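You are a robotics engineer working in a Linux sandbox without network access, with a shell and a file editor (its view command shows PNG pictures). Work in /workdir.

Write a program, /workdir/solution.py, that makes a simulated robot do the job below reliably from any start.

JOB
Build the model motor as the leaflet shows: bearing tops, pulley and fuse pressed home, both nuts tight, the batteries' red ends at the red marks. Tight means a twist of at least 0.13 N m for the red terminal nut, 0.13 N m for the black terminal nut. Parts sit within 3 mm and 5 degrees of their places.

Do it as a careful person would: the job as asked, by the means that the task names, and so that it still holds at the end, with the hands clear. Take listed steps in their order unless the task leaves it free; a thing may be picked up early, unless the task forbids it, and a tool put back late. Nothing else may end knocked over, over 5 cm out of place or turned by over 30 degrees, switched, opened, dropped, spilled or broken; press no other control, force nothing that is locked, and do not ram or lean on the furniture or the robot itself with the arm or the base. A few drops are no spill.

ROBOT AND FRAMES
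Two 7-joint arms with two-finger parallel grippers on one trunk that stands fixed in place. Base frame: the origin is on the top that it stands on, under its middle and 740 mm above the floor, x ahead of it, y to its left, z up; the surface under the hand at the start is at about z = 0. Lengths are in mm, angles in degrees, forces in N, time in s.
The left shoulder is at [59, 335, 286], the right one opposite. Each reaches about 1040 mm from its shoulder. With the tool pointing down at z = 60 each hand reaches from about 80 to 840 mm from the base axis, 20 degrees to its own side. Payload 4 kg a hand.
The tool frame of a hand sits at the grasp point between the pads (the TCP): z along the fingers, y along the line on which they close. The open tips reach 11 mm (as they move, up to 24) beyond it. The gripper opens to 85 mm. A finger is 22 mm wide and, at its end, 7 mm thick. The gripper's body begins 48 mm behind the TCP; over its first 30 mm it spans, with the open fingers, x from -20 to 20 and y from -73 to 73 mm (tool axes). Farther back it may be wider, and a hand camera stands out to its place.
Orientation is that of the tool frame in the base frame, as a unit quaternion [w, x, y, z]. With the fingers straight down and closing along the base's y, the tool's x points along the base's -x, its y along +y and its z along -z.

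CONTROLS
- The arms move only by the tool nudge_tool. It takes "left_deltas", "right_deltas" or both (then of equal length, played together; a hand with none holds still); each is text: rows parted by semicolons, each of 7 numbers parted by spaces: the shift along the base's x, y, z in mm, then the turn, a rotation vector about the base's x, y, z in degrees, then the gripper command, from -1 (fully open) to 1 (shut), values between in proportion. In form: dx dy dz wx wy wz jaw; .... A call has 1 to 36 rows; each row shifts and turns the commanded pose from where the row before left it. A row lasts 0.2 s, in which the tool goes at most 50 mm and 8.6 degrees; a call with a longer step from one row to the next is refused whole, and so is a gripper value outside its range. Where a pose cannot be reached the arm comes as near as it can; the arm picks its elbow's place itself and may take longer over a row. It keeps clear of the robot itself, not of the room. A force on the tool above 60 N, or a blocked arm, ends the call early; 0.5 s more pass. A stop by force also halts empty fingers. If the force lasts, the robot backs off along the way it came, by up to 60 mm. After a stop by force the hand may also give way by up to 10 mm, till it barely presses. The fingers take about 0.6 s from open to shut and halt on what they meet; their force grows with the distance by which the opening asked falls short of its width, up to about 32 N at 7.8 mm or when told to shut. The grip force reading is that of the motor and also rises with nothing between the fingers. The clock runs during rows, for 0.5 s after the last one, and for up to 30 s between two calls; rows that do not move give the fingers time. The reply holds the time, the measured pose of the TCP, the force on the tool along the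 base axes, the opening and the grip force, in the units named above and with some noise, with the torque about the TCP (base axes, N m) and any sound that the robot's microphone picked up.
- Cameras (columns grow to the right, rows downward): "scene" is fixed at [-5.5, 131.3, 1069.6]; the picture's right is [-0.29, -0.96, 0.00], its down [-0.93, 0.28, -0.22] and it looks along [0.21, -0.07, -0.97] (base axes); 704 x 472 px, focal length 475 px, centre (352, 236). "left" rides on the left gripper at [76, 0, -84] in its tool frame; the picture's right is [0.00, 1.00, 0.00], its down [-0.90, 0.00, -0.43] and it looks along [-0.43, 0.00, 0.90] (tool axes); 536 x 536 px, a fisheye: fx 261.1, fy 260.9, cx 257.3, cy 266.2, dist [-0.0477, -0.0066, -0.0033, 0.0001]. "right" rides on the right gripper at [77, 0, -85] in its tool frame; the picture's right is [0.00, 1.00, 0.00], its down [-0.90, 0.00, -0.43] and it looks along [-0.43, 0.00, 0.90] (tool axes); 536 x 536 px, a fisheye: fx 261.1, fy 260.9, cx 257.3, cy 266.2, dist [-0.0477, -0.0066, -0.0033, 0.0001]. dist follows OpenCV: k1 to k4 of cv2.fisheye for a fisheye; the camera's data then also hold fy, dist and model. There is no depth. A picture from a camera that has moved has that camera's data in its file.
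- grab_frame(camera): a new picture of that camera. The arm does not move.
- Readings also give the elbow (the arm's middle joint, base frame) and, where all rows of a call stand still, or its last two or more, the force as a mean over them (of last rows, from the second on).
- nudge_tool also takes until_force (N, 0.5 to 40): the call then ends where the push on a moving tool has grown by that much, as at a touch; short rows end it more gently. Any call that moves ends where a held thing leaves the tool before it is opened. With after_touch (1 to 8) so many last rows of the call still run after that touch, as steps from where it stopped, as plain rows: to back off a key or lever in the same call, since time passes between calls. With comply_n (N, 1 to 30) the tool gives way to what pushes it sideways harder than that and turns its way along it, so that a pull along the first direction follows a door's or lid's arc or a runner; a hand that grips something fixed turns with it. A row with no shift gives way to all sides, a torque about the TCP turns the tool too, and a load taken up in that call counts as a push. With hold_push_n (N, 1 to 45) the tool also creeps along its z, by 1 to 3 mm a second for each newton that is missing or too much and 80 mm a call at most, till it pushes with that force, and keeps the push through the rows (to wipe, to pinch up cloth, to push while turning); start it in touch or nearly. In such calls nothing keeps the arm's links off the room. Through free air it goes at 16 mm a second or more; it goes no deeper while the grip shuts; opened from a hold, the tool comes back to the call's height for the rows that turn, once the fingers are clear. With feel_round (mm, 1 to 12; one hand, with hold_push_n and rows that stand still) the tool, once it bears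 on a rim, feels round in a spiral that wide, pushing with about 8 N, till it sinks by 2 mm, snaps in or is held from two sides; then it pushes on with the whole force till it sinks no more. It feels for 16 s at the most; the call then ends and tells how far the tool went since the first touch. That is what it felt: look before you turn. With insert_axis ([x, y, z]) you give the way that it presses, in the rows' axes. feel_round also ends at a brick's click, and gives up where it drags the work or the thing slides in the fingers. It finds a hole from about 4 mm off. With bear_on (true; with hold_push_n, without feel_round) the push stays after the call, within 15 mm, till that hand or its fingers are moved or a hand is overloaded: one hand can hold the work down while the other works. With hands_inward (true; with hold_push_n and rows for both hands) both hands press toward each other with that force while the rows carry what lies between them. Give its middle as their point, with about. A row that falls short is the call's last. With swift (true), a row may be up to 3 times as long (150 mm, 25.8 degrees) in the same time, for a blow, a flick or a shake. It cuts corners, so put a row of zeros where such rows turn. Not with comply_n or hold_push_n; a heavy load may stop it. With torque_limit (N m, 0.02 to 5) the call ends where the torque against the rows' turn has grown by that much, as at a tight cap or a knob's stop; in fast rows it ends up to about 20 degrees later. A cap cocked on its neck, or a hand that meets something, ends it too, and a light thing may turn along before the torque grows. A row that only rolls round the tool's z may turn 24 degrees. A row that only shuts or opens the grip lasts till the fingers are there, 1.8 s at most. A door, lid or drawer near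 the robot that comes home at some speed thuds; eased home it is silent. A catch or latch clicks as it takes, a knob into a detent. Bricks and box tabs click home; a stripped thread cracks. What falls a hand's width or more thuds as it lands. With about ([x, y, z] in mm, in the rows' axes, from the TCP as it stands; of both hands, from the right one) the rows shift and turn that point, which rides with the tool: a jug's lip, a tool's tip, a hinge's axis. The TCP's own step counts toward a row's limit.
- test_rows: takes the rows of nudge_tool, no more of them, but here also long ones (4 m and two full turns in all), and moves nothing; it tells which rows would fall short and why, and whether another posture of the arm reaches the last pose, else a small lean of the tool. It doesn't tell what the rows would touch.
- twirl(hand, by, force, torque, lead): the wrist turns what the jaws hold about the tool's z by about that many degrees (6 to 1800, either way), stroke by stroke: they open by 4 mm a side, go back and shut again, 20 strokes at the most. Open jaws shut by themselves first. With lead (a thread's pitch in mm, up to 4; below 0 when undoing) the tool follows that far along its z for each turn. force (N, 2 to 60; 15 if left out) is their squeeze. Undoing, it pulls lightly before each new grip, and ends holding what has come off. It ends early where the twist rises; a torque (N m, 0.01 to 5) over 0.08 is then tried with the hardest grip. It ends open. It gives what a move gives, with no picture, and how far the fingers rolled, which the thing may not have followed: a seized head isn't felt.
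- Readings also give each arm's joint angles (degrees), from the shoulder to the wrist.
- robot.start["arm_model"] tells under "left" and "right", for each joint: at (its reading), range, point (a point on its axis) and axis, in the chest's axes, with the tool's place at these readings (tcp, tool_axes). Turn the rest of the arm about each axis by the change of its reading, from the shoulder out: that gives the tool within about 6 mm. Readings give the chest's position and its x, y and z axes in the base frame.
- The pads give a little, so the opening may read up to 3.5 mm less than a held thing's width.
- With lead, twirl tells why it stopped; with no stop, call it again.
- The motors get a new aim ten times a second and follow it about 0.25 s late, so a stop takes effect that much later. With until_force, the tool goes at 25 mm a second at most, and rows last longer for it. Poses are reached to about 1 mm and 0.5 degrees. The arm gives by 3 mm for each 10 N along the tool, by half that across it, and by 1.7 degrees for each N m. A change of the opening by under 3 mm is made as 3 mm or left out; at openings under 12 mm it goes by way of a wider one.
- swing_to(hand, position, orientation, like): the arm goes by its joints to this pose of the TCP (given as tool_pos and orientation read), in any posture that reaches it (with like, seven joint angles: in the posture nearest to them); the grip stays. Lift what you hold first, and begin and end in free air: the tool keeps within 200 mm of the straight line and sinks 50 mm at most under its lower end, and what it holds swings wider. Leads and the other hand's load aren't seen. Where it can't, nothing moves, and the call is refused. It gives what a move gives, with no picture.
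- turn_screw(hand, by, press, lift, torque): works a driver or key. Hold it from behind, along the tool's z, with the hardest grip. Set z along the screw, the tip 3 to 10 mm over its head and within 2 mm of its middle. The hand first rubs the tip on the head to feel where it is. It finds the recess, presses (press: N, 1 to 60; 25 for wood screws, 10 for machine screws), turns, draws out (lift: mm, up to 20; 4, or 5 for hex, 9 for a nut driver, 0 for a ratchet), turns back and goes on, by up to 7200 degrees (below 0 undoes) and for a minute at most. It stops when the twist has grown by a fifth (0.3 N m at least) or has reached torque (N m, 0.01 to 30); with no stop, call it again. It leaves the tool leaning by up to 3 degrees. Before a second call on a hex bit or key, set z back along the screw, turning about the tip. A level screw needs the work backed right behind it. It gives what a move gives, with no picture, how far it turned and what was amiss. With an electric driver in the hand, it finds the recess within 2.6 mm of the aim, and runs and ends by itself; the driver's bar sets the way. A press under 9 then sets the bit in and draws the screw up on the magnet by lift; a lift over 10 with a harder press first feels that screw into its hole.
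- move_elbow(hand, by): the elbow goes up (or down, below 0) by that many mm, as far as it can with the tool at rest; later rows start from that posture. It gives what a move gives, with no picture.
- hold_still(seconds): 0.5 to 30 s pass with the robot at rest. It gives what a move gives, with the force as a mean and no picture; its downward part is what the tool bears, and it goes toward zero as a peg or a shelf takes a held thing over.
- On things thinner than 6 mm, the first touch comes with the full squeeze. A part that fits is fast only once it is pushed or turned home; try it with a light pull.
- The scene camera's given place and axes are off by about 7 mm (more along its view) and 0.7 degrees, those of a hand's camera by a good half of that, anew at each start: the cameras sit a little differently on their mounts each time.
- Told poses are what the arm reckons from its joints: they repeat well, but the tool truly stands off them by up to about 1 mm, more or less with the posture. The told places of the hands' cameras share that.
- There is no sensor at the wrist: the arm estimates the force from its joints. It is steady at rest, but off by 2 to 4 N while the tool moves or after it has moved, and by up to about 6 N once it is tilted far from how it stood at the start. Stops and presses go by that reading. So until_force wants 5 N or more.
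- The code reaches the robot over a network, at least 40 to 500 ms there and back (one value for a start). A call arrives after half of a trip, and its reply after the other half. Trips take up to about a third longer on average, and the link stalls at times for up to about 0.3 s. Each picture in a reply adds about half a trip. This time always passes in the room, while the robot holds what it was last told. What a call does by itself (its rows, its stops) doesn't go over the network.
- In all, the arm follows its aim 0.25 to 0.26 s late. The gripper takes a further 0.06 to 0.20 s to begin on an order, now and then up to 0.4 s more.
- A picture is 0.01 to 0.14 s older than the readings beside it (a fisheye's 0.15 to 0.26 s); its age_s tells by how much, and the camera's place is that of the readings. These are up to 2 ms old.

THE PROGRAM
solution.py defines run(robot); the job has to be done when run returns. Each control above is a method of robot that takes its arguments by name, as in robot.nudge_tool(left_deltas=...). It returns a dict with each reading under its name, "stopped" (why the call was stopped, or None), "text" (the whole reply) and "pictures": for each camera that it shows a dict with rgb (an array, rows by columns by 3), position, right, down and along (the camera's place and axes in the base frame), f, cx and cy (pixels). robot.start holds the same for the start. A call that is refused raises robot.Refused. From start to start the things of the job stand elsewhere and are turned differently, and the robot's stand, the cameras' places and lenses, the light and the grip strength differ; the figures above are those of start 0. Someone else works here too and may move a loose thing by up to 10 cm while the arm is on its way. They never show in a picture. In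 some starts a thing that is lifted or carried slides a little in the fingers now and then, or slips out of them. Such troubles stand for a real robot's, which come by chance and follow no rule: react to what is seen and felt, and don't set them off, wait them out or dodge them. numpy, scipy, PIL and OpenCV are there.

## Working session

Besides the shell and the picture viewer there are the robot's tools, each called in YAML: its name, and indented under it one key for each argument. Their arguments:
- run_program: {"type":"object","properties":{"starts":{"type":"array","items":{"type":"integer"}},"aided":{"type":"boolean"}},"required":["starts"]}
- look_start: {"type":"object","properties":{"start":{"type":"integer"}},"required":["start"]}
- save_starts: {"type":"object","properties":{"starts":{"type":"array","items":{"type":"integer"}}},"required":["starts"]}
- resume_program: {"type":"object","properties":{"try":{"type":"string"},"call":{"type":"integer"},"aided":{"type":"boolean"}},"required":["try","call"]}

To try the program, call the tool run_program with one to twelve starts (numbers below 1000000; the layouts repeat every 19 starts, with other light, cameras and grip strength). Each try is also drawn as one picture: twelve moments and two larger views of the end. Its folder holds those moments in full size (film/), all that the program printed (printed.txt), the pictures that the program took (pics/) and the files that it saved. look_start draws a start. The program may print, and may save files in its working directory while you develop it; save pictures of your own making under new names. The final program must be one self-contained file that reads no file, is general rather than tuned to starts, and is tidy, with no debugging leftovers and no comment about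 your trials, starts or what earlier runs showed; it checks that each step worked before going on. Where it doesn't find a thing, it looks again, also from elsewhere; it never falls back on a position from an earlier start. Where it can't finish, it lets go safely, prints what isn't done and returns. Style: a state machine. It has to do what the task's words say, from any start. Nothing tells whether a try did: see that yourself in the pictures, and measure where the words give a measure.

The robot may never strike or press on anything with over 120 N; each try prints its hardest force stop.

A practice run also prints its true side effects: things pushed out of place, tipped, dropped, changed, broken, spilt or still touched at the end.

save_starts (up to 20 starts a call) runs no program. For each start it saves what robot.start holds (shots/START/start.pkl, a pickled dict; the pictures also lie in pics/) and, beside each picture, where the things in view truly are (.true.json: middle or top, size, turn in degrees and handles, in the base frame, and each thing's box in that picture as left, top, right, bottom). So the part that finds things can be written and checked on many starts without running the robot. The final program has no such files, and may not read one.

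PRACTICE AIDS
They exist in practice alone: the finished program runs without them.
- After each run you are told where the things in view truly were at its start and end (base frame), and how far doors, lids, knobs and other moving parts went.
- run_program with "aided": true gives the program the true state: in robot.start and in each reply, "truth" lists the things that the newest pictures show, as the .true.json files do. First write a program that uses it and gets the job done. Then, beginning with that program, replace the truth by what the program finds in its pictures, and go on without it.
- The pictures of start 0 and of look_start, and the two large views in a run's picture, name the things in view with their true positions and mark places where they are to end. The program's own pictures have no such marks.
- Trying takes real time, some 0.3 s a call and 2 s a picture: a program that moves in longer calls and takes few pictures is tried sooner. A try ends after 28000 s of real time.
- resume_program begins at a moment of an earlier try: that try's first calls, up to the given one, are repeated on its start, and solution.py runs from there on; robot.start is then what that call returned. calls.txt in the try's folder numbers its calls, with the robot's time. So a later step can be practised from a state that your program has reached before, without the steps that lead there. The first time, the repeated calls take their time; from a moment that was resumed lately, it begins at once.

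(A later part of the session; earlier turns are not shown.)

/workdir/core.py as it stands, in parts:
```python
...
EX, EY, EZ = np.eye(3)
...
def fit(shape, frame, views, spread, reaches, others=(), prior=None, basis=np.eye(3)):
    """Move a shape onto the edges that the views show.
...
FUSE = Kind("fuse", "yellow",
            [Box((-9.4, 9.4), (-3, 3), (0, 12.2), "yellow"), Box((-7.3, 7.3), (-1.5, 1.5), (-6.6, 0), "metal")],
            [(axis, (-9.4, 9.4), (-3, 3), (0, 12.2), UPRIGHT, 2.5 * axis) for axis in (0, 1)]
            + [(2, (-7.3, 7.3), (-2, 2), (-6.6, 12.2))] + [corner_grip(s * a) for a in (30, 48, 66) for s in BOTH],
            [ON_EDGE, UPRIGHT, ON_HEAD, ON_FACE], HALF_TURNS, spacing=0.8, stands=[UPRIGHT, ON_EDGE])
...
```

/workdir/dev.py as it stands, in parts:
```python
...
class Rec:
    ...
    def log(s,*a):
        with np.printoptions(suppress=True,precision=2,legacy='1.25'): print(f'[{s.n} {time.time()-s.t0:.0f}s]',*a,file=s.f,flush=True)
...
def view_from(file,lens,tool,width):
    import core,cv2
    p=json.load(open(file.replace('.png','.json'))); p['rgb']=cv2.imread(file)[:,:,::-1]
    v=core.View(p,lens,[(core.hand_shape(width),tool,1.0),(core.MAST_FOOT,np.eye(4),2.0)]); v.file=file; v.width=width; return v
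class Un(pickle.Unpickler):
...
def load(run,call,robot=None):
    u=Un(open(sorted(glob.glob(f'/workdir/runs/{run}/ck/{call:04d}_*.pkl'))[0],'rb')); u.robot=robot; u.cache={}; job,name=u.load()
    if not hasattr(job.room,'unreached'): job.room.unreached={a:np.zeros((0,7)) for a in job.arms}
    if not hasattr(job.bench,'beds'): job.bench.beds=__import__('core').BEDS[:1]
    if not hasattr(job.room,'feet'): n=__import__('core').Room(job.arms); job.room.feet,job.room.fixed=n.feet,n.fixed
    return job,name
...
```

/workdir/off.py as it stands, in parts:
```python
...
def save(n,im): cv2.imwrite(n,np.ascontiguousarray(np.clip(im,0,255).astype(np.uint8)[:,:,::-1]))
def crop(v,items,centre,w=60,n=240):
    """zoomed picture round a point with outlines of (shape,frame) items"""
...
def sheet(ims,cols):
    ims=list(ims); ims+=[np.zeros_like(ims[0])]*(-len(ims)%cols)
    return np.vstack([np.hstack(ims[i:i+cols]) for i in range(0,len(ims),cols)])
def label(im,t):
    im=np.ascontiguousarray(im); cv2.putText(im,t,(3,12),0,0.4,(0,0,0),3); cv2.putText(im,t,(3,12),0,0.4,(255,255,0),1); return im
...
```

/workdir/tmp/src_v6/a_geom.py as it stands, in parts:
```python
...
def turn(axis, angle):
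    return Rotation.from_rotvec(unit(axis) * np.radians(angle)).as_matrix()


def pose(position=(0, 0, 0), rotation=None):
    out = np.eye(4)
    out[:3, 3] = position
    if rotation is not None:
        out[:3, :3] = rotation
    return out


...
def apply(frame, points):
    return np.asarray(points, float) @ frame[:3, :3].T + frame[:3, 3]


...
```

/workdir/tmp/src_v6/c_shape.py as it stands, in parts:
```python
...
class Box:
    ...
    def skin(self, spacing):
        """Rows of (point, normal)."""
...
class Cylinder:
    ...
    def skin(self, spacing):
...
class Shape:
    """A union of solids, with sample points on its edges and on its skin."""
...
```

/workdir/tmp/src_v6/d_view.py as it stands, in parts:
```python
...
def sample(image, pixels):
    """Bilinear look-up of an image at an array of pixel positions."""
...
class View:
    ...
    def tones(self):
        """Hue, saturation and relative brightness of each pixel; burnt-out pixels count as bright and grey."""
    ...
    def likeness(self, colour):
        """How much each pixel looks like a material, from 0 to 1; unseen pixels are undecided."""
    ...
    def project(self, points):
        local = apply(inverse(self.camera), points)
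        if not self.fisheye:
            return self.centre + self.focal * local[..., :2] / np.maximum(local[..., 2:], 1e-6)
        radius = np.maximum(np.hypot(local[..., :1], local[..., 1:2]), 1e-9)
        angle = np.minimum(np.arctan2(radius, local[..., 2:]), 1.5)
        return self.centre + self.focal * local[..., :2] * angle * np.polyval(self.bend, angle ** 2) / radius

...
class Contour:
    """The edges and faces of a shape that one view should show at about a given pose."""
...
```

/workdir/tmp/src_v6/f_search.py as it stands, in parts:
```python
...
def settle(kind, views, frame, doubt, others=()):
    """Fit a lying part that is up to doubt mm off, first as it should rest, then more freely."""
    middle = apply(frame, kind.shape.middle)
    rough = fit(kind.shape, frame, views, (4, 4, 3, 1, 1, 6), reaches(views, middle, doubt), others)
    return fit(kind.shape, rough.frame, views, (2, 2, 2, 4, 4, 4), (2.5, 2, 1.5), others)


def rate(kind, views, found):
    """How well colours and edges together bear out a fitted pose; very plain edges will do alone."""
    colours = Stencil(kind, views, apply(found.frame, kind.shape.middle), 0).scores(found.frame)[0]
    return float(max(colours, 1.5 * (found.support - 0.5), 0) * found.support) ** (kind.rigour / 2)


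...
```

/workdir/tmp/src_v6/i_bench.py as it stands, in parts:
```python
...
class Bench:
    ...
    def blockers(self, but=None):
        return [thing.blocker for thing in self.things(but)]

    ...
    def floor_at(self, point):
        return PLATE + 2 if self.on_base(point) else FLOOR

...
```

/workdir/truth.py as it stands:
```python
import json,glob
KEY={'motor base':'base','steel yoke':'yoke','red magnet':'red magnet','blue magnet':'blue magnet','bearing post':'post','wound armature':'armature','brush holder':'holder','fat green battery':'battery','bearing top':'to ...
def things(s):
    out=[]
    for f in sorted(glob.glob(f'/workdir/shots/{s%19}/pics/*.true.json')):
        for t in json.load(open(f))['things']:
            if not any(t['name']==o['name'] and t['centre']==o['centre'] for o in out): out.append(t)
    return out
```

```bash
cd /workdir && cat src/c_shape.py | sed -n 1,140p; cat tmp/fz2.py
```

```text
# ---------------------------------------------------------------------------
# Solid models: unions of boxes and cylinders, with their edges and skin
# ---------------------------------------------------------------------------

def ticks(low, high, spacing):
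    count = max(1, int(round((high - low) / spacing)))
    return low + (np.arange(count) + 0.5) * (high - low) / count


class Box:
    """A box between the given x, y and z bounds; its upright edges may be rounded."""

    def __init__(self, x, y, z, colour, corner=0.0):
        self.low, self.high = np.sort(np.array([x, y, z], float), axis=1).T
        self.colour, self.corner = colour, corner

    def contains(self, points, margin=0.0):
        inside = ((points > self.low - margin) & (points < self.high + margin)).all(-1)
        if self.corner:
            out = np.maximum(self.low + self.corner - points, points - self.high + self.corner)
            inside &= np.linalg.norm(np.maximum(out[..., :2], 0), axis=-1) < self.corner + margin
        return inside

    def edges(self, spacing):
        """Rows of (point, normal of one face, normal of the other)."""
        rows, eye, ends = [], np.eye(3), (self.low, self.high)
        for a in range(2 if self.corner else 3):
            b, c = (a + 1) % 3, (a + 2) % 3
            for i, j in np.ndindex(2, 2):
                for t in ticks(self.low[a] + self.corner, self.high[a] - self.corner, spacing):
                    rows.append([eye[a] * t + eye[b] * ends[i][b] + eye[c] * ends[j][c],
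                                 eye[b] * (2 * i - 1), eye[c] * (2 * j - 1)])
        if self.corner:
            middle, half = (self.low + self.high) / 2, (self.high - self.low) / 2
            for angle in ticks(0, 2 * np.pi, np.pi / 4):
                out = np.array([np.cos(angle), np.sin(angle), 0])
                point = middle + np.sign(out) * (half - self.corner) + out * self.corner
                rows += [[point + EZ * half * side, out, EZ * side] for side in (-1, 1)]
        return rows

    def skin(self, spacing):
        """Rows of (point, normal)."""
        rows, eye = [], np.eye(3)
        for a in range(3):
            b, c = (a + 1) % 3, (a + 2) % 3
            for u in ticks(self.low[b], self.high[b], spacing):
                for v in ticks(self.low[c], self.high[c], spacing):
                    rows += [[eye[a] * end[a] + eye[b] * u + eye[c] * v, eye[a] * side]
                             for end, side in ((self.low, -1), (self.high, 1))]
        return rows


class Cylinder:
    """A cylinder along the x, y or z axis (0, 1 or 2) through a point."""

    def __init__(self, axis, span, radius, colour, through=(0, 0, 0)):
        self.axis, self.radius, self.colour = axis, radius, colour
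        self.across = [(axis + 1) % 3, (axis + 2) % 3]
        self.middle = np.array(through, float)
        self.middle[axis] = np.mean(span)
        half = np.full(3, float(radius))
        half[axis] = abs(span[1] - span[0]) / 2
        self.low, self.high = self.middle - half, self.middle + half

    def contains(self, points):
        radial = np.linalg.norm((points - self.middle)[..., self.across], axis=-1)
        along = points[..., self.axis]
        return (radial < self.radius) & (along > self.low[self.axis]) & (along < self.high[self.axis])

    def spokes(self, radius, spacing):
        angles = ticks(0, 2 * np.pi, min(spacing / radius, 0.8))
        out = np.zeros((len(angles), 3))
        out[:, self.across] = np.column_stack([np.cos(angles), np.sin(angles)])
        return out

    def faces(self):
        axis = np.eye(3)[self.axis]
        return [(self.middle + axis * (self.high - self.middle) * side, axis * side) for side in (-1, 1)]

    def edges(self, spacing):
        return [[centre + out * self.radius, out, normal]
                for centre, normal in self.faces() for out in self.spokes(self.radius, spacing)]

    def skin(self, spacing):
        axis = np.eye(3)[self.axis]
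        rows = [[self.middle + axis * (t - self.middle[self.axis]) + out * self.radius, out]
                for t in ticks(self.low[self.axis], self.high[self.axis], spacing)
                for out in self.spokes(self.radius, spacing)]
        return rows + [[centre + out * radius, normal] for centre, normal in self.faces()
                       for radius in ticks(0, self.radius, spacing)
                       for out in self.spokes(radius, spacing)]

    def flanks(self, eye, spacing):
        """Points and normals on the two lines where sight from the eye grazes the cylinder."""
        axis = np.eye(3)[self.axis]
        toward = (eye - self.middle) * (1 - axis)
        cosine = min(self.radius / max(np.linalg.norm(toward), 1e-6), 1.0)
        toward = unit(toward)
        sideways = np.cross(axis, toward) * np.sqrt(1 - cosine ** 2)
        along = ticks(self.low[self.axis], self.high[self.axis], spacing) - self.middle[self.axis]
        normals = np.repeat([cosine * toward + sideways, cosine * toward - sideways], len(along), 0)
        return self.middle + np.tile(along, 2)[:, None] * axis + self.radius * normals, normals


def walls(centre, inner, thickness, z, colour):
    """The four walls round a rectangular pocket."""
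    (x, y), a, b = centre, inner[0] / 2, inner[1] / 2
    t = thickness
    return ([Box((x + s * a, x + s * (a + t)), (y - b, y + b), z, colour) for s in (-1, 1)]
            + [Box((x - a - t, x + a + t), (y + s * b, y + s * (b + t)), z, colour) for s in (-1, 1)])


def disc(centre, radius, normal, colour):
    """A round patch on a face: a printed dot or the mouth of a hole."""
    axis = int(np.argmax(np.abs(normal)))
    return Cylinder(axis, (centre[axis], centre[axis] + 0.04 * normal[axis]), radius, colour, centre)


class Shape:
    """A union of solids, with sample points on its edges and on its skin."""

    def __init__(self, solids, spacing=2.0):
        self.solids, self.spacing = solids, spacing
        self.colours = np.array([s.colour for s in solids])
        self.bounds = np.array([[s.low, s.high] for s in solids])
        self.low, self.high = self.bounds[:, 0].min(0), self.bounds[:, 1].max(0)
        self.middle = (self.low + self.high) / 2
        self.radius = float(np.linalg.norm(self.high - self.middle))

    def owner(self, points):
        """Index of the solid that holds each point, or -1."""
        found = np.full(points.shape[:-1], -1)
        for i, solid in enumerate(self.solids):
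            found[solid.contains(points)] = i
        return found

    @cached_property
    def edges(self):
import glob,re,pickle,sys,numpy as np
sys.path.insert(0,'/workdir')
def recs(d):
    f=open(d+'/rec.pkl','rb'); out=[]
    while True:
        try: out.append(pickle.load(f))
        except (EOFError,pickle.UnpicklingError): return out
for f in sorted(sum((glob.glob('/workdir/runs/%s*/log.txt'%p) for p in sys.argv[1:]),[])):
    L=open(f).read().split('\n'); R=None; plan=''
    for l in L:
        if '] plan' in l: plan=l.split('plan')[1]
        m=re.match(r'\[(\d+).*pushed \(0, 0\) \[(.*?)\] (.*)',l)
        if not m: continue
        R=R or {x[3]:x for x in recs(f[:-8]) if len(x)>3}
        n=int(m[1]); off=np.array(m[2].split(),float)
        k=R[n][1]; h='left' if 'left_deltas' in k else 'right'
        P=[np.array(R[i][2][h+'_tool_pos']) for i in (n-3,n-2,n-1,n)]
        seat=P[3][2]-off[2]
        print(f.split('/')[-2],'G%.0f'%R[n-2][2][h+'_grasp_force'],'touch %.1f'%(P[1][2]-seat),'Fz %.1f'%R[n-2][2][h+'_wrist_force'][2],'push %.1f'%(P[2][2]-seat),off,m[3],plan)
```

```bash
cd /workdir && cat > tmp/fset.py <<'EOF'
from off import *
import dev,re
out=[]
for f in sorted(glob.glob('/workdir/runs/*/log.txt')):
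    run=f.split('/')[-2]
    if not os.path.isdir(f'/workdir/runs/{run}/ck'): continue
    for l in open(f):
        m=re.match(r'\[(\d+) .*== pick fuse',l)
        if m:
            try:
                fs=sorted(glob.glob(f'/workdir/runs/{run}/ck/{int(m[1]):04d}_*.pkl'))
                u=dev.Un(open(fs[-1],'rb')); u.robot=None; u.cache={}; job,name=u.load()
                if name!='pick': continue
                vs=[(v.file,v.lens,v.blockers[0][1],v.width) for v in job.sights]
                out.append((run,int(m[1]),job.part.frame,vs,job.bench.floor_at(job.part.middle)))
            except Exception as e: print(run,m[1],repr(e)[:80])
pickle.dump(out,open('tmp/fset.pkl','wb')); print(len(out),len({o[0] for o in out}))
EOF
./py tmp/fset.py | tail -5
cat > tmp/ftone.py <<'EOF'
from off import *
import dev
S=pickle.load(open('tmp/fset.pkl','rb')); ims=[]
for run,call,frame,vs,fl in S:
    for x in vs[:2]:
        v=dev.view_from(*x); c=Contour(FUSE.shape,frame,v); sel=c.skin_colour=='metal'
        if sel.sum()<10: continue
        px=v.project(apply(frame,c.skin[sel])); t=[np.median(sample(a.astype(np.float32),px)) for a in v.tones]
        w=sample(v.likeness('white'),px).mean(); cr=sample(v.likeness('cream'),px).mean()
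        ring=v.project(apply(frame,FUSE.shape.middle)+22*np.array([[np.cos(a),np.sin(a),0] for a in np.arange(0,6.28,.3)]))
        print(run,call,np.round(frame[2,:3],1),np.round(t,2),'w %.2f c %.2f'%(w,cr),'bg w %.2f b %.2f'%(sample(v.likeness('white'),ring).mean(),np.median(sample(v.tones[2].astype(np.float32),ring))))
        ims.append((w,label(crop(v,[],apply(frame,FUSE.shape.middle),45,150),'%s %.2f'%(run[:3]+run[9:],w))))
ims.sort(key=lambda i:i[0]); save('tmp/a.png',sheet([i[1] for i in ims[:40]],10))
EOF
./py tmp/ftone.py > tmp/ftone.txt; wc -l tmp/ftone.txt; awk 'NR%4==0' tmp/ftone.txt | cut -c1-130
```

```text
278 80
527 tmp/ftone.txt
020_start28 837 [-0.  1. -0.] [2.0002e+02 5.0000e-02 1.3600e+00] w 0.61 c 0.62 bg w 0.00 b 1.01
021_start19 881 [ 0.  1. -0.] [38.19  0.12  0.65] w 0.85 c 0.32 bg w 0.00 b 0.79
021_start20 698 [0. 1. 0.] [3.344e+01 1.000e-02 1.700e+00] w 0.89 c 0.87 bg w 0.00 b 1.01
021_start20 741 [0. 1. 0.] [1.9236e+02 1.8000e-01 8.4000e-01] w 0.04 c 0.02 bg w 0.00 b 1.00
021_start20 784 [0. 1. 0.] [1.925e+02 1.900e-01 8.600e-01] w 0.04 c 0.02 bg w 0.00 b 0.98
021_start20 830 [-0.  1.  0.] [1.9201e+02 1.7000e-01 8.3000e-01] w 0.03 c 0.02 bg w 0.00 b 0.99
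021_start33 790 [ 0.  1. -0.] [39.52  0.    1.4 ] w 1.00 c 1.00 bg w 0.00 b 1.17
022_start20 746 [-0. -1.  0.] [28.25  0.03  1.38] w 0.78 c 0.72 bg w 0.00 b 0.91
022_start20 814 [-0. -1. -0.] [29.68  0.03  1.34] w 0.82 c 0.71 bg w 0.00 b 0.88
022_start20 882 [-0. -1. -0.] [28.08  0.03  1.28] w 0.86 c 0.71 bg w 0.00 b 0.90
022_start20 950 [ 0. -1. -0.] [26.59  0.03  1.29] w 0.80 c 0.69 bg w 0.00 b 0.90
022_start20 1018 [ 0. -1. -0.] [3.202e+01 3.000e-02 1.300e+00] w 0.82 c 0.66 bg w 0.00 b 0.89
022_start20 1086 [ 0. -1. -0.] [32.7   0.04  1.28] w 0.73 c 0.61 bg w 0.00 b 0.90
022_start20 1162 [-0. -1.  0.] [28.28  0.04  1.29] w 0.89 c 0.75 bg w 0.00 b 0.89
022_start20 1230 [ 0. -1. -0.] [3.296e+01 3.000e-02 1.370e+00] w 0.84 c 0.74 bg w 0.00 b 0.88
022_start20 1298 [-0. -1. -0.] [30.83  0.04  1.3 ] w 0.87 c 0.73 bg w 0.00 b 0.89
022_start20 1366 [ 0. -1.  0.] [27.24  0.03  1.32] w 0.88 c 0.73 bg w 0.00 b 0.91
022_start20 1435 [ 0. -1.  0.] [28.53  0.03  1.3 ] w 0.81 c 0.71 bg w 0.00 b 0.89
022_start20 1503 [ 0. -1.  0.] [27.    0.03  1.34] w 0.77 c 0.72 bg w 0.00 b 0.88
022_start20 1571 [ 0. -1.  0.] [27.36  0.04  1.25] w 0.95 c 0.72 bg w 0.00 b 0.89
022_start20 1639 [-0. -1.  0.] [3.391e+01 3.000e-02 1.270e+00] w 0.84 c 0.68 bg w 0.00 b 0.89
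022_start20 1707 [-0. -1. -0.] [3.042e+01 3.000e-02 1.350e+00] w 0.88 c 0.74 bg w 0.00 b 0.89
022_start20 1787 [-0.  1.  0.] [30.06  0.15  0.95] w 0.80 c 0.81 bg w 0.00 b 0.73
022_start20 1855 [-0. -1.  0.] [29.62  0.03  1.34] w 0.78 c 0.71 bg w 0.00 b 0.90
022_start20 1924 [-0. -1. -0.] [26.92  0.03  1.33] w 0.76 c 0.68 bg w 0.00 b 0.89
022_start20 1992 [-0. -1.  0.] [3.752e+01 3.000e-02 1.270e+00] w 0.86 c 0.70 bg w 0.00 b 0.88
022_start20 2060 [ 0. -1. -0.] [3.032e+01 3.000e-02 1.330e+00] w 0.77 c 0.66 bg w 0.00 b 0.90
022_start20 2129 [-0. -1.  0.] [3.14e+01 3.00e-02 1.35e+00] w 0.79 c 0.71 bg w 0.00 b 0.90
022_start20 2198 [ 0. -1. -0.] [31.57  0.04  1.3 ] w 0.79 c 0.67 bg w 0.00 b 0.89
022_start20 2266 [-0. -1.  0.] [24.27  0.04  1.27] w 0.90 c 0.72 bg w 0.00 b 0.87
022_start20 2334 [-0. -1. -0.] [33.77  0.04  1.34] w 0.80 c 0.71 bg w 0.00 b 0.89
022_start20 2402 [-0. -1. -0.] [28.15  0.03  1.29] w 0.84 c 0.73 bg w 0.00 b 0.91
022_start22 883 [-0.  1.  0.] [1.9094e+02 5.0000e-02 1.5300e+00] w 0.85 c 0.94 bg w 0.00 b 1.03
022_start25 874 [ 0.  1. -0.] [39.34  0.19  0.72] w 0.70 c 0.46 bg w 0.00 b 0.56
022_start25 956 [ 0. -1.  0.] [22.97  0.07  1.06] w 0.96 c 0.58 bg w 0.00 b 0.86
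022_start35 745 [-0.  1. -0.] [48.14  0.1   0.81] w 0.66 c 0.56 bg w 0.00 b 0.86
022_start36 726 [-0.  1.  0.] [38.23  0.05  1.66] w 0.88 c 0.87 bg w 0.00 b 1.11
022_start36 801 [-0. -1.  0.] [9.655e+01 2.000e-02 1.410e+00] w 0.97 c 0.95 bg w 0.00 b 1.04
022_start36 923 [0. 1. 0.] [27.67  0.03  1.03] w 0.66 c 0.27 bg w 0.00 b 0.75
022_start36 1000 [-0.  1.  0.] [1.1931e+02 3.0000e-02 1.3100e+00] w 0.82 c 0.79 bg w 0.00 b 1.03
022_start37 821 [ 0. -1. -0.] [42.64  0.07  1.04] w 0.82 c 0.72 bg w 0.00 b 1.02
023_start39 756 [ 0. -1. -0.] [45.72  0.05  1.07] w 0.91 c 0.54 bg w 0.00 b 1.01
023_start43 808 [-0.  1. -0.] [1.9645e+02 7.0000e-02 1.6900e+00] w 0.92 c 0.90 bg w 0.00 b 0.84
023_start43 861 [ 0. -1. -0.] [35.72  0.12  0.93] w 0.91 c 0.88 bg w 0.00 b 0.82
023_start45 960 [-0.  1. -0.] [39.25  0.    1.78] w 1.00 c 1.00 bg w 0.00 b 0.90
023_start47 811 [-0.  1.  0.] [48.98  0.05  0.78] w 0.80 c 0.42 bg w 0.00 b 0.82
023_start47 888 [0.3 0.9 0.1] [36.46  0.08  0.73] w 0.62 c 0.32 bg w 0.00 b 0.73
023_start47 947 [-0. -1.  0.] [1.7152e+02 4.0000e-02 1.8500e+00] w 0.99 c 1.00 bg w 0.00 b 0.80
023_start48 832 [0. 1. 0.] [4.994e+01 2.000e-02 1.220e+00] w 0.93 c 0.68 bg w 0.00 b 1.03
025_start57 1089 [ 0. -1. -0.] [221.33   0.     1.4 ] w 0.95 c 0.90 bg w 0.00 b 0.86
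025_start61 1025 [0. 1. 0.] [11.72  0.03  0.87] w 0.59 c 0.22 bg w 0.00 b 0.74
025_start74 738 [-0.  1. -0.] [2.1244e+02 2.0000e-02 1.6300e+00] w 0.99 c 0.99 bg w 0.00 b 0.86
026_start62 722 [-0.  1.  0.] [203.21   0.     1.64] w 0.90 c 0.93 bg w 0.00 b 0.80
026_start65 858 [ 0.  1. -0.] [32.68  0.07  1.34] w 0.76 c 0.75 bg w 0.00 b 0.97
026_start68 744 [-0.  1.  0.] [6.862e+01 4.000e-02 1.250e+00] w 0.89 c 0.75 bg w 0.00 b 1.02
026_start69 785 [-0.  1. -0.] [1.9872e+02 1.1000e-01 1.2100e+00] w 0.30 c 0.44 bg w 0.00 b 0.95
026_start70 846 [-0.  1.  0.] [1.8428e+02 7.0000e-02 8.8000e-01] w 0.13 c 0.16 bg w 0.00 b 0.96
026_start71 741 [ 0.  1. -0.] [1.9469e+02 1.5000e-01 1.1600e+00] w 0.02 c 0.05 bg w 0.00 b 0.97
026_start73 804 [ 0.  1. -0.] [8.06e+01 2.00e-02 1.50e+00] w 0.99 c 0.95 bg w 0.00 b 0.84
030_start77 828 [-0. -1. -0.] [33.63  0.12  0.72] w 0.77 c 0.48 bg w 0.00 b 0.71
030_start78 831 [ 0. -1. -0.] [4.118e+01 2.000e-02 1.100e+00] w 0.87 c 0.47 bg w 0.00 b 0.92
030_start82 865 [-0.  1. -0.] [38.99  0.11  0.64] w 0.71 c 0.16 bg w 0.00 b 0.85
030_start83 803 [-0.  1. -0.] [213.54   0.     1.84] w 0.99 c 1.00 bg w 0.00 b 0.91
030_start85 875 [ 0.  1. -0.] [2.0389e+02 1.3000e-01 1.5900e+00] w 0.45 c 0.41 bg w 0.00 b 0.94
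030_start85 946 [ 0.  1. -0.] [2.0259e+02 1.1000e-01 1.5700e+00] w 0.50 c 0.46 bg w 0.00 b 0.98
030_start85 1013 [0. 1. 0.] [2.2106e+02 4.0000e-02 1.6200e+00] w 0.84 c 0.86 bg w 0.00 b 0.96
030_start85 1066 [ 0.  1. -0.] [2.0342e+02 1.3000e-01 1.5900e+00] w 0.41 c 0.37 bg w 0.00 b 0.96
030_start94 825 [-0.  1.  0.] [9.909e+01 4.000e-02 6.600e-01] w 0.33 c 0.09 bg w 0.00 b 0.93
031_start85 849 [ 0.  1. -0.] [2.1818e+02 3.0000e-02 1.6300e+00] w 0.82 c 0.82 bg w 0.00 b 0.97
036_start104 807 [-0. -1.  0.] [208.49   0.3    0.63] w 0.08 c 0.00 bg w 0.00 b 0.73
036_start104 850 [ 0. -1.  0.] [1.9232e+02 7.0000e-02 1.5500e+00] w 0.71 c 0.75 bg w 0.00 b 0.95
036_start104 923 [-0. -1. -0.] [11.18  0.03  1.45] w 0.99 c 0.94 bg w 0.00 b 0.69
036_start105 663 [-0.  1. -0.] [175.44   0.     1.54] w 0.86 c 0.85 bg w 0.00 b 0.93
036_start109 797 [ 0.  1. -0.] [204.63   0.     1.38] w 0.88 c 0.87 bg w 0.00 b 1.05
036_start110 803 [-0.  1. -0.] [1.601e+02 5.000e-02 9.400e-01] w 0.20 c 0.19 bg w 0.00 b 0.85
036_start115 722 [-0.  1. -0.] [33.7   0.07  1.45] w 0.85 c 0.85 bg w 0.00 b 1.01
036_start116 775 [ 0.  1. -0.] [31.27  0.08  1.44] w 0.98 c 0.93 bg w 0.00 b 1.07
036_start117 799 [-0.  1. -0.] [1.6072e+02 6.0000e-02 8.9000e-01] w 0.20 c 0.17 bg w 0.00 b 0.79
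038_start122 929 [ 0. -1. -0.] [2.1858e+02 2.0000e-02 1.6400e+00] w 0.98 c 0.99 bg w 0.00 b 0.95
038_start123 789 [-0. -1. -0.] [5.674e+01 3.000e-02 1.340e+00] w 0.93 c 0.93 bg w 0.00 b 0.95
038_start123 853 [ 0. -1. -0.] [6.108e+01 6.000e-02 9.000e-01] w 0.75 c 0.59 bg w 0.00 b 0.73
038_start124 655 [0. 1. 0.] [2.0466e+02 1.0000e-02 1.2000e+00] w 0.75 c 0.65 bg w 0.00 b 1.02
038_start125 990 [ 0.  1. -0.] [1.8169e+02 7.0000e-02 1.3700e+00] w 0.66 c 0.92 bg w 0.00 b 1.10
038_start125 1071 [ 0. -1. -0.] [2.1977e+02 6.0000e-02 1.5700e+00] w 0.86 c 0.84 bg w 0.00 b 0.99
038_start126 795 [-0.  1. -0.] [3.882e+01 2.000e-02 1.170e+00] w 0.92 c 0.70 bg w 0.00 b 0.73
038_start127 930 [-0.  -1.   0.1] [218.53   0.     1.49] w 0.94 c 0.96 bg w 0.00 b 1.01
038_start127 1092 [-0. -1.  0.] [215.21   0.     1.47] w 0.97 c 0.99 bg w 0.00 b 1.02
038_start128 792 [ 0.  1. -0.] [2.0579e+02 2.0000e-02 1.6500e+00] w 0.92 c 0.91 bg w 0.00 b 1.02
038_start128 886 [-1.  0. -0.] [1.9585e+02 1.0000e-01 4.9000e-01] w 0.24 c 0.16 bg w 0.00 b 0.71
038_start129 843 [ 0.  1. -0.] [5.145e+01 3.000e-02 9.000e-01] w 0.74 c 0.36 bg w 0.00 b 0.88
038_start129 924 [ 0. -1. -0.] [39.18  0.15  0.74] w 0.89 c 0.60 bg w 0.00 b 0.79
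038_start129 1005 [-0. -1. -0.] [37.63  0.14  0.76] w 0.85 c 0.66 bg w 0.00 b 0.82
038_start129 1086 [ 0. -1. -0.] [38.97  0.14  0.75] w 0.87 c 0.62 bg w 0.00 b 0.79
038_start129 1164 [ 0.  1. -0.] [38.42  0.13  0.83] w 0.87 c 0.78 bg w 0.00 b 0.81
046_start130 715 [0. 1. 0.] [56.34  0.06  1.09] w 0.69 c 0.44 bg w 0.00 b 1.15
046_start131 813 [-0.  1.  0.] [2.1976e+02 1.0000e-02 1.2200e+00] w 0.90 c 0.61 bg w 0.00 b 1.05
046_start131 995 [-0. -1. -0.] [46.56  0.05  1.12] w 0.68 c 0.48 bg w 0.00 b 0.99
046_start132 848 [-0. -1. -0.] [33.19  0.14  1.11] w 0.90 c 0.91 bg w 0.00 b 1.01
046_start136 866 [-0.  1. -0.] [4.138e+01 2.000e-02 1.420e+00] w 0.97 c 0.94 bg w 0.00 b 1.15
049_start137 812 [ 0. -1. -0.] [34.55  0.08  1.02] w 0.82 c 0.72 bg w 0.00 b 1.02
049_start138 768 [ 0.  1. -0.] [35.12  0.09  0.85] w 0.65 c 0.51 bg w 0.00 b 0.88
049_start139 833 [-0.  1. -0.] [195.48   0.     1.42] w 0.89 c 0.96 bg w 0.00 b 1.10
049_start140 817 [-0.  1. -0.] [38.64  0.08  1.2 ] w 0.95 c 0.93 bg w 0.00 b 0.80
049_start153 724 [ 0. -1.  0.] [-32.31   0.05   1.68] w 0.96 c 0.98 bg w 0.00 b 0.92
049_start154 830 [-0. -1. -0.] [189.7    0.     1.63] w 0.98 c 1.00 bg w 0.00 b 0.96
049_start167 1252 [-0. -0.  1.] [73.79  0.09  0.42] w 0.29 c 0.00 bg w 0.00 b 0.82
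052_start141 920 [-0. -1.  0.] [45.01  0.07  1.09] w 0.73 c 0.68 bg w 0.00 b 1.08
052_start141 1076 [-0. -0.  1.] [104.29   0.14   0.58] w 0.38 c 0.03 bg w 0.00 b 1.03
052_start142 783 [-0. -1. -0.] [38.33  0.07  1.15] w 0.83 c 0.70 bg w 0.00 b 1.10
052_start143 756 [0. 1. 0.] [26.4   0.14  0.63] w 0.72 c 0.15 bg w 0.00 b 0.63
052_start144 764 [-0.  1.  0.] [3.23e+01 1.00e-02 1.64e+00] w 0.74 c 0.76 bg w 0.01 b 0.88
052_start145 839 [ 0.  1. -0.] [32.25  0.11  0.81] w 0.83 c 0.69 bg w 0.00 b 0.78
052_start145 967 [ 0.  1. -0.] [27.15  0.    1.4 ] w 0.79 c 0.75 bg w 0.00 b 1.07
052_start145 1068 [ 0.  1. -0.] [23.36  0.08  1.3 ] w 0.98 c 0.88 bg w 0.00 b 1.03
052_start145 1196 [ 0.  1. -0.] [28.58  0.    1.4 ] w 0.84 c 0.83 bg w 0.00 b 1.08
052_start146 863 [-0.  1.  0.] [1.1998e+02 2.0000e-02 1.2000e+00] w 0.90 c 0.60 bg w 0.00 b 1.00
052_start146 958 [-0.  0. -1.] [9.781e+01 2.000e-02 1.130e+00] w 0.94 c 0.74 bg w 0.00 b 0.92
052_start146 1032 [-0.  0. -1.] [38.41  0.05  1.1 ] w 0.99 c 0.74 bg w 0.00 b 0.96
052_start146 1106 [-0. -0. -1.] [4.975e+01 4.000e-02 1.060e+00] w 0.95 c 0.61 bg w 0.00 b 0.91
052_start146 1181 [ 0.  0. -1.] [44.98  0.06  0.96] w 0.80 c 0.49 bg w 0.00 b 0.83
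052_start146 1255 [-0. -0. -1.] [1.0139e+02 3.0000e-02 1.1300e+00] w 0.93 c 0.67 bg w 0.00 b 0.95
052_start151 835 [-0. -1. -0.] [6.257e+01 4.000e-02 9.800e-01] w 0.60 c 0.37 bg w 0.00 b 1.03
055_start147 734 [-0.  1. -0.] [2.0677e+02 8.0000e-02 1.5600e+00] w 0.78 c 0.81 bg w 0.00 b 1.04
055_start147 3075 [ 0.  0. -1.] [41.46  0.21  0.76] w 0.63 c 0.50 bg w 0.00 b 0.77
055_start147 3145 [ 0. -1. -0.] [2.2455e+02 3.0000e-02 1.6000e+00] w 0.98 c 0.98 bg w 0.00 b 0.75
055_start150 1055 [-0.  1.  0.] [1.9277e+02 1.0000e-02 1.6200e+00] w 0.90 c 0.88 bg w 0.03 b 1.09
055_start152 900 [ 0.  1. -0.] [2.2089e+02 4.0000e-02 1.3300e+00] w 0.86 c 0.94 bg w 0.00 b 1.09
055_start157 928 [-0.  1. -0.] [1.0202e+02 2.0000e-02 1.3500e+00] w 0.77 c 0.80 bg w 0.00 b 0.93
055_start157 1007 [ 0. -1. -0.] [38.51  0.06  1.01] w 0.73 c 0.56 bg w 0.00 b 1.07
055_start159 774 [-0.  1. -0.] [202.23   0.     1.6 ] w 0.99 c 1.00 bg w 0.00 b 1.10
055_start172 828 [0. 1. 0.] [12.64  0.    1.4 ] w 0.86 c 0.86 bg w 0.00 b 1.01
```

View /workdir/tmp/a.png

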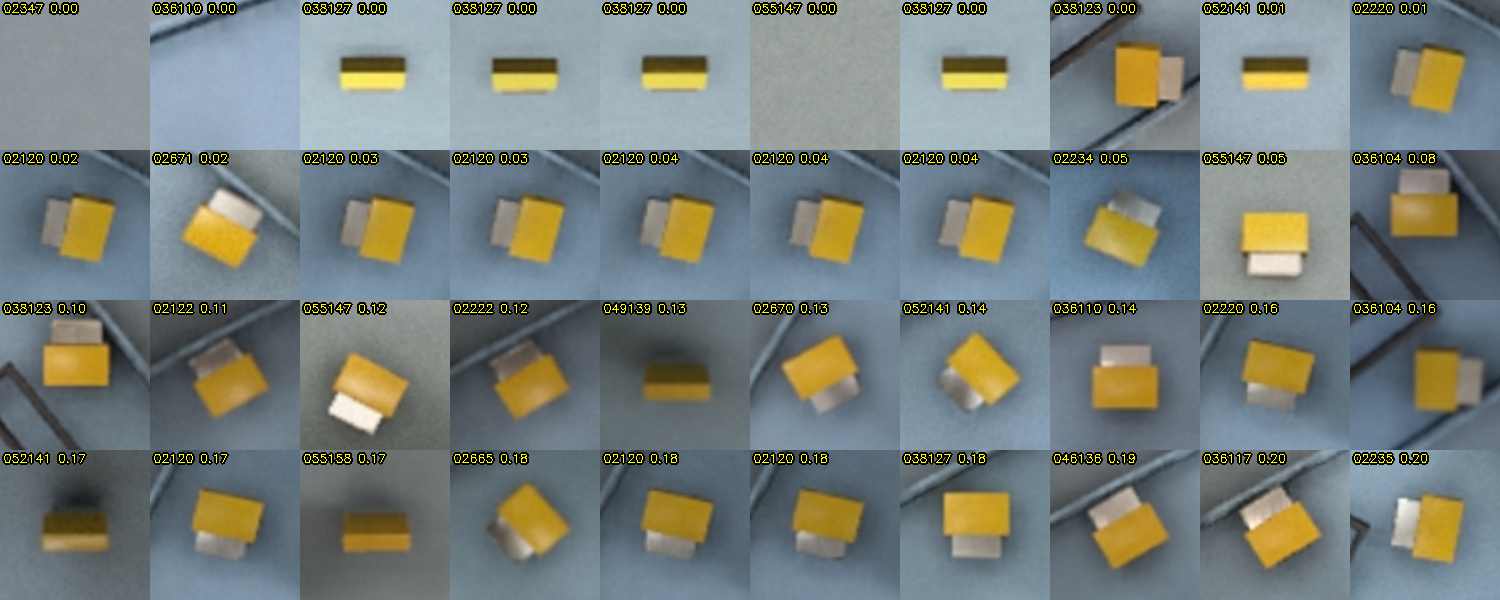

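```bash
cd /workdir && cat > tmp/fflip.py <<'EOF'
from off import *
import dev
S=pickle.load(open('tmp/fset.pkl','rb'))
FL=pose((0,0,6.1))@pose(rotation=turn(EY,180))@pose((0,0,-6.1))
seen=Counter()
for run,call,frame,vs,fl in S:
    if abs(frame[2,1])<0.8: continue
    seen[run]+=1
    if seen[run]>3: continue
    V=[dev.view_from(*x) for x in vs]; row=[]
    for views in (V[:1],V):
        for f in (frame,frame@FL):
            ft=settle(FUSE,views[-3:],f,3.4); row.append((ft.support,rate(FUSE,views[-3:],ft)))
    print(run,call,' | '.join('s %.2f %.2f r %.2f %.2f'%(row[i][0],row[i+1][0],row[i][1],row[i+1][1]) for i in (0,2)),'<<<' if row[0][1]<row[1][1]+0.02 or row[2][1]<row[3][1]+0.02 else '',flush=True)
EOF
./py tmp/fflip.py > tmp/fflip.txt; wc -l tmp/fflip.txt; grep '<<<' tmp/fflip.txt; awk 'NR%8==0' tmp/fflip.txt
```

```text
161 tmp/fflip.txt
023_start48 862 s 0.83 0.82 r 0.86 0.88 | s 0.87 0.75 r 0.85 0.83 <<<
026_start60 772 s 0.89 0.81 r 0.88 0.87 | s 0.75 0.62 r 0.81 0.75 <<<
026_start68 744 s 0.85 0.77 r 0.88 0.82 | s 0.76 0.74 r 0.78 0.76 <<<
030_start77 828 s 0.83 0.82 r 0.87 0.87 | s 0.79 0.67 r 0.79 0.76 <<<
030_start82 865 s 0.75 0.77 r 0.83 0.84 | s 0.83 0.74 r 0.86 0.82 <<<
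030_start85 849 s 0.79 0.74 r 0.81 0.80 | s 0.83 0.72 r 0.83 0.76 <<<
030_start94 825 s 0.82 0.74 r 0.85 0.80 | s 0.64 0.65 r 0.70 0.70 <<<
031_start85 849 s 0.79 0.74 r 0.80 0.80 | s 0.82 0.62 r 0.84 0.72 <<<
036_start104 807 s 0.85 0.82 r 0.88 0.84 | s 0.75 0.75 r 0.81 0.79 <<<
036_start105 693 s 0.87 0.84 r 0.85 0.84 | s 0.90 0.74 r 0.85 0.80 <<<
036_start110 850 s 0.90 0.83 r 0.89 0.85 | s 0.82 0.76 r 0.82 0.82 <<<
038_start123 773 s 0.83 0.85 r 0.86 0.85 | s 0.78 0.75 r 0.84 0.81 <<<
038_start125 1021 s 0.81 0.79 r 0.77 0.76 | s 0.86 0.72 r 0.82 0.75 <<<
046_start133 870 s 0.91 0.77 r 0.87 0.83 | s 0.80 0.73 r 0.79 0.77 <<<
052_start141 920 s 0.84 0.82 r 0.88 0.88 | s 0.90 0.74 r 0.89 0.82 <<<
052_start143 756 s 0.90 0.82 r 0.86 0.83 | s 0.73 0.72 r 0.76 0.76 <<<
052_start144 794 s 0.76 0.79 r 0.74 0.76 | s 0.85 0.71 r 0.77 0.72 <<<
052_start146 832 s 0.87 0.82 r 0.88 0.85 | s 0.85 0.80 r 0.83 0.83 <<<
055_start147 765 s 0.82 0.93 r 0.84 0.90 | s 0.76 0.87 r 0.80 0.87 <<<
055_start157 928 s 0.93 0.85 r 0.89 0.86 | s 0.80 0.75 r 0.83 0.81 <<<
055_start172 858 s 0.90 0.84 r 0.88 0.86 | s 0.87 0.70 r 0.87 0.78 <<<
021_start20 741 s 0.92 0.77 r 0.88 0.82 | s 0.85 0.69 r 0.81 0.75 
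022_start25 874 s 0.81 0.62 r 0.84 0.73 | s 0.83 0.75 r 0.85 0.80 
022_start37 784 s 0.85 0.74 r 0.87 0.79 | s 0.80 0.70 r 0.82 0.76 
023_start45 925 s 0.91 0.77 r 0.89 0.82 | s 0.73 0.65 r 0.77 0.74 
025_start61 995 s 0.81 0.69 r 0.75 0.68 | s 0.86 0.67 r 0.84 0.74 
026_start65 888 s 0.76 0.74 r 0.84 0.81 | s 0.83 0.69 r 0.86 0.79 
026_start73 774 s 0.89 0.63 r 0.86 0.73 | s 0.73 0.65 r 0.73 0.69 
030_start83 773 s 0.81 0.64 r 0.66 0.58 | s 0.78 0.63 r 0.70 0.65 
031_start85 849 s 0.79 0.74 r 0.80 0.80 | s 0.82 0.62 r 0.84 0.72 <<<
036_start109 898 s 0.88 0.77 r 0.79 0.73 | s 0.85 0.69 r 0.75 0.71 
038_start122 893 s 0.81 0.69 r 0.84 0.74 | s 0.88 0.78 r 0.81 0.77 
038_start125 1021 s 0.81 0.79 r 0.77 0.76 | s 0.86 0.72 r 0.82 0.75 <<<
038_start128 829 s 0.94 0.86 r 0.90 0.86 | s 0.90 0.80 r 0.86 0.81 
046_start131 995 s 0.92 0.82 r 0.91 0.87 | s 0.82 0.67 r 0.84 0.77 
049_start138 768 s 0.90 0.82 r 0.87 0.84 | s 0.67 0.60 r 0.75 0.70 
049_start154 830 s 0.88 0.82 r 0.87 0.84 | s 0.90 0.74 r 0.88 0.81 
052_start143 756 s 0.90 0.82 r 0.86 0.83 | s 0.73 0.72 r 0.76 0.76 <<<
052_start146 863 s 0.89 0.82 r 0.86 0.83 | s 0.92 0.72 r 0.85 0.77 
055_start152 900 s 0.91 0.81 r 0.83 0.79 | s 0.85 0.74 r 0.81 0.78 
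055_start172 828 s 0.86 0.70 r 0.82 0.76 | s 0.78 0.71 r 0.71 0.68 
```

```bash
cd /workdir && cat > tmp/fflip2.py <<'EOF'
from off import *
import dev
S=pickle.load(open('tmp/fset.pkl','rb'))
FL=pose((0,0,12.2),turn(EY,180))
BODY,BLADE=(Shape([s],0.8) for s in FUSE.shape.solids)
seen=Counter(); bad=[]
def sup(f,views): return fit(BLADE,f,views,(0.5,)*6,(2.5,1.5),[(BODY,f,0.5)]).support
for run,call,frame,vs,fl in S:
    if abs(frame[2,2])>0.5: continue
    seen[run]+=1
    if seen[run]>3: continue
    V=[dev.view_from(*x) for x in vs]; row=[]
    for views in (V[:1],V[-1:],V): row.append((sup(frame,views),sup(frame@FL,views)))
    fl=min(a-b for a,b in row)<0.2
    print(run,call,' | '.join('%.2f %.2f'%r for r in row),'<<<' if fl else '',flush=True)
    if fl: bad+=[label(crop(v,[(FUSE.shape,frame)],apply(frame,FUSE.shape.middle),45,200),'%s %d'%(run[:3]+run[9:],call)) for v in (V[0],V[-1])]
save('tmp/a.png',sheet(bad[:40],8))
EOF
./py tmp/fflip2.py > tmp/fflip.txt; wc -l tmp/fflip.txt; grep '<<<' tmp/fflip.txt; awk 'NR%12==0' tmp/fflip.txt
```

```text
163 tmp/fflip.txt
023_start40 961 0.70 0.14 | 0.00 0.45 | 0.71 0.35 <<<
026_start71 741 0.80 0.09 | 0.40 0.41 | 0.69 0.34 <<<
030_start91 1200 0.72 0.17 | 0.41 0.45 | 0.65 0.23 <<<
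036_start104 807 0.02 0.85 | 0.07 0.67 | 0.06 0.67 <<<
036_start110 803 0.87 0.12 | 0.10 0.00 | 0.68 0.06 <<<
038_start123 773 0.02 0.83 | 0.06 0.70 | 0.05 0.79 <<<
046_start133 870 0.79 0.11 | 0.68 0.59 | 0.80 0.35 <<<
049_start139 833 0.73 0.05 | 0.37 0.35 | 0.71 0.19 <<<
052_start143 786 0.87 0.03 | 0.46 0.36 | 0.73 0.28 <<<
055_start147 765 0.14 0.94 | 0.01 0.64 | 0.09 0.79 <<<
055_start150 1055 0.78 0.02 | 0.28 0.53 | 0.68 0.28 <<<
055_start158 839 0.73 0.06 | 0.81 0.72 | 0.75 0.36 <<<
022_start20 746 0.87 0.05 | 0.73 0.01 | 0.68 0.03 
022_start37 784 0.61 0.05 | 0.71 0.04 | 0.62 0.05 
023_start47 811 0.77 0.07 | 0.57 0.17 | 0.74 0.16 
026_start65 858 0.76 0.01 | 0.69 0.06 | 0.69 0.03 
030_start77 828 0.66 0.04 | 0.91 0.11 | 0.74 0.05 
030_start94 855 0.84 0.00 | 0.89 0.35 | 0.81 0.24 
036_start115 722 0.77 0.07 | 0.76 0.01 | 0.74 0.04 
038_start125 990 0.88 0.03 | 0.72 0.02 | 0.81 0.03 
038_start129 884 0.69 0.03 | 0.61 0.01 | 0.52 0.02 
049_start137 812 0.91 0.02 | 0.90 0.18 | 0.90 0.13 
052_start141 890 0.79 0.07 | 0.71 0.10 | 0.68 0.06 
052_start145 967 0.85 0.03 | 0.87 0.21 | 0.78 0.16 
055_start157 928 0.85 0.04 | 0.71 0.17 | 0.74 0.12 
```

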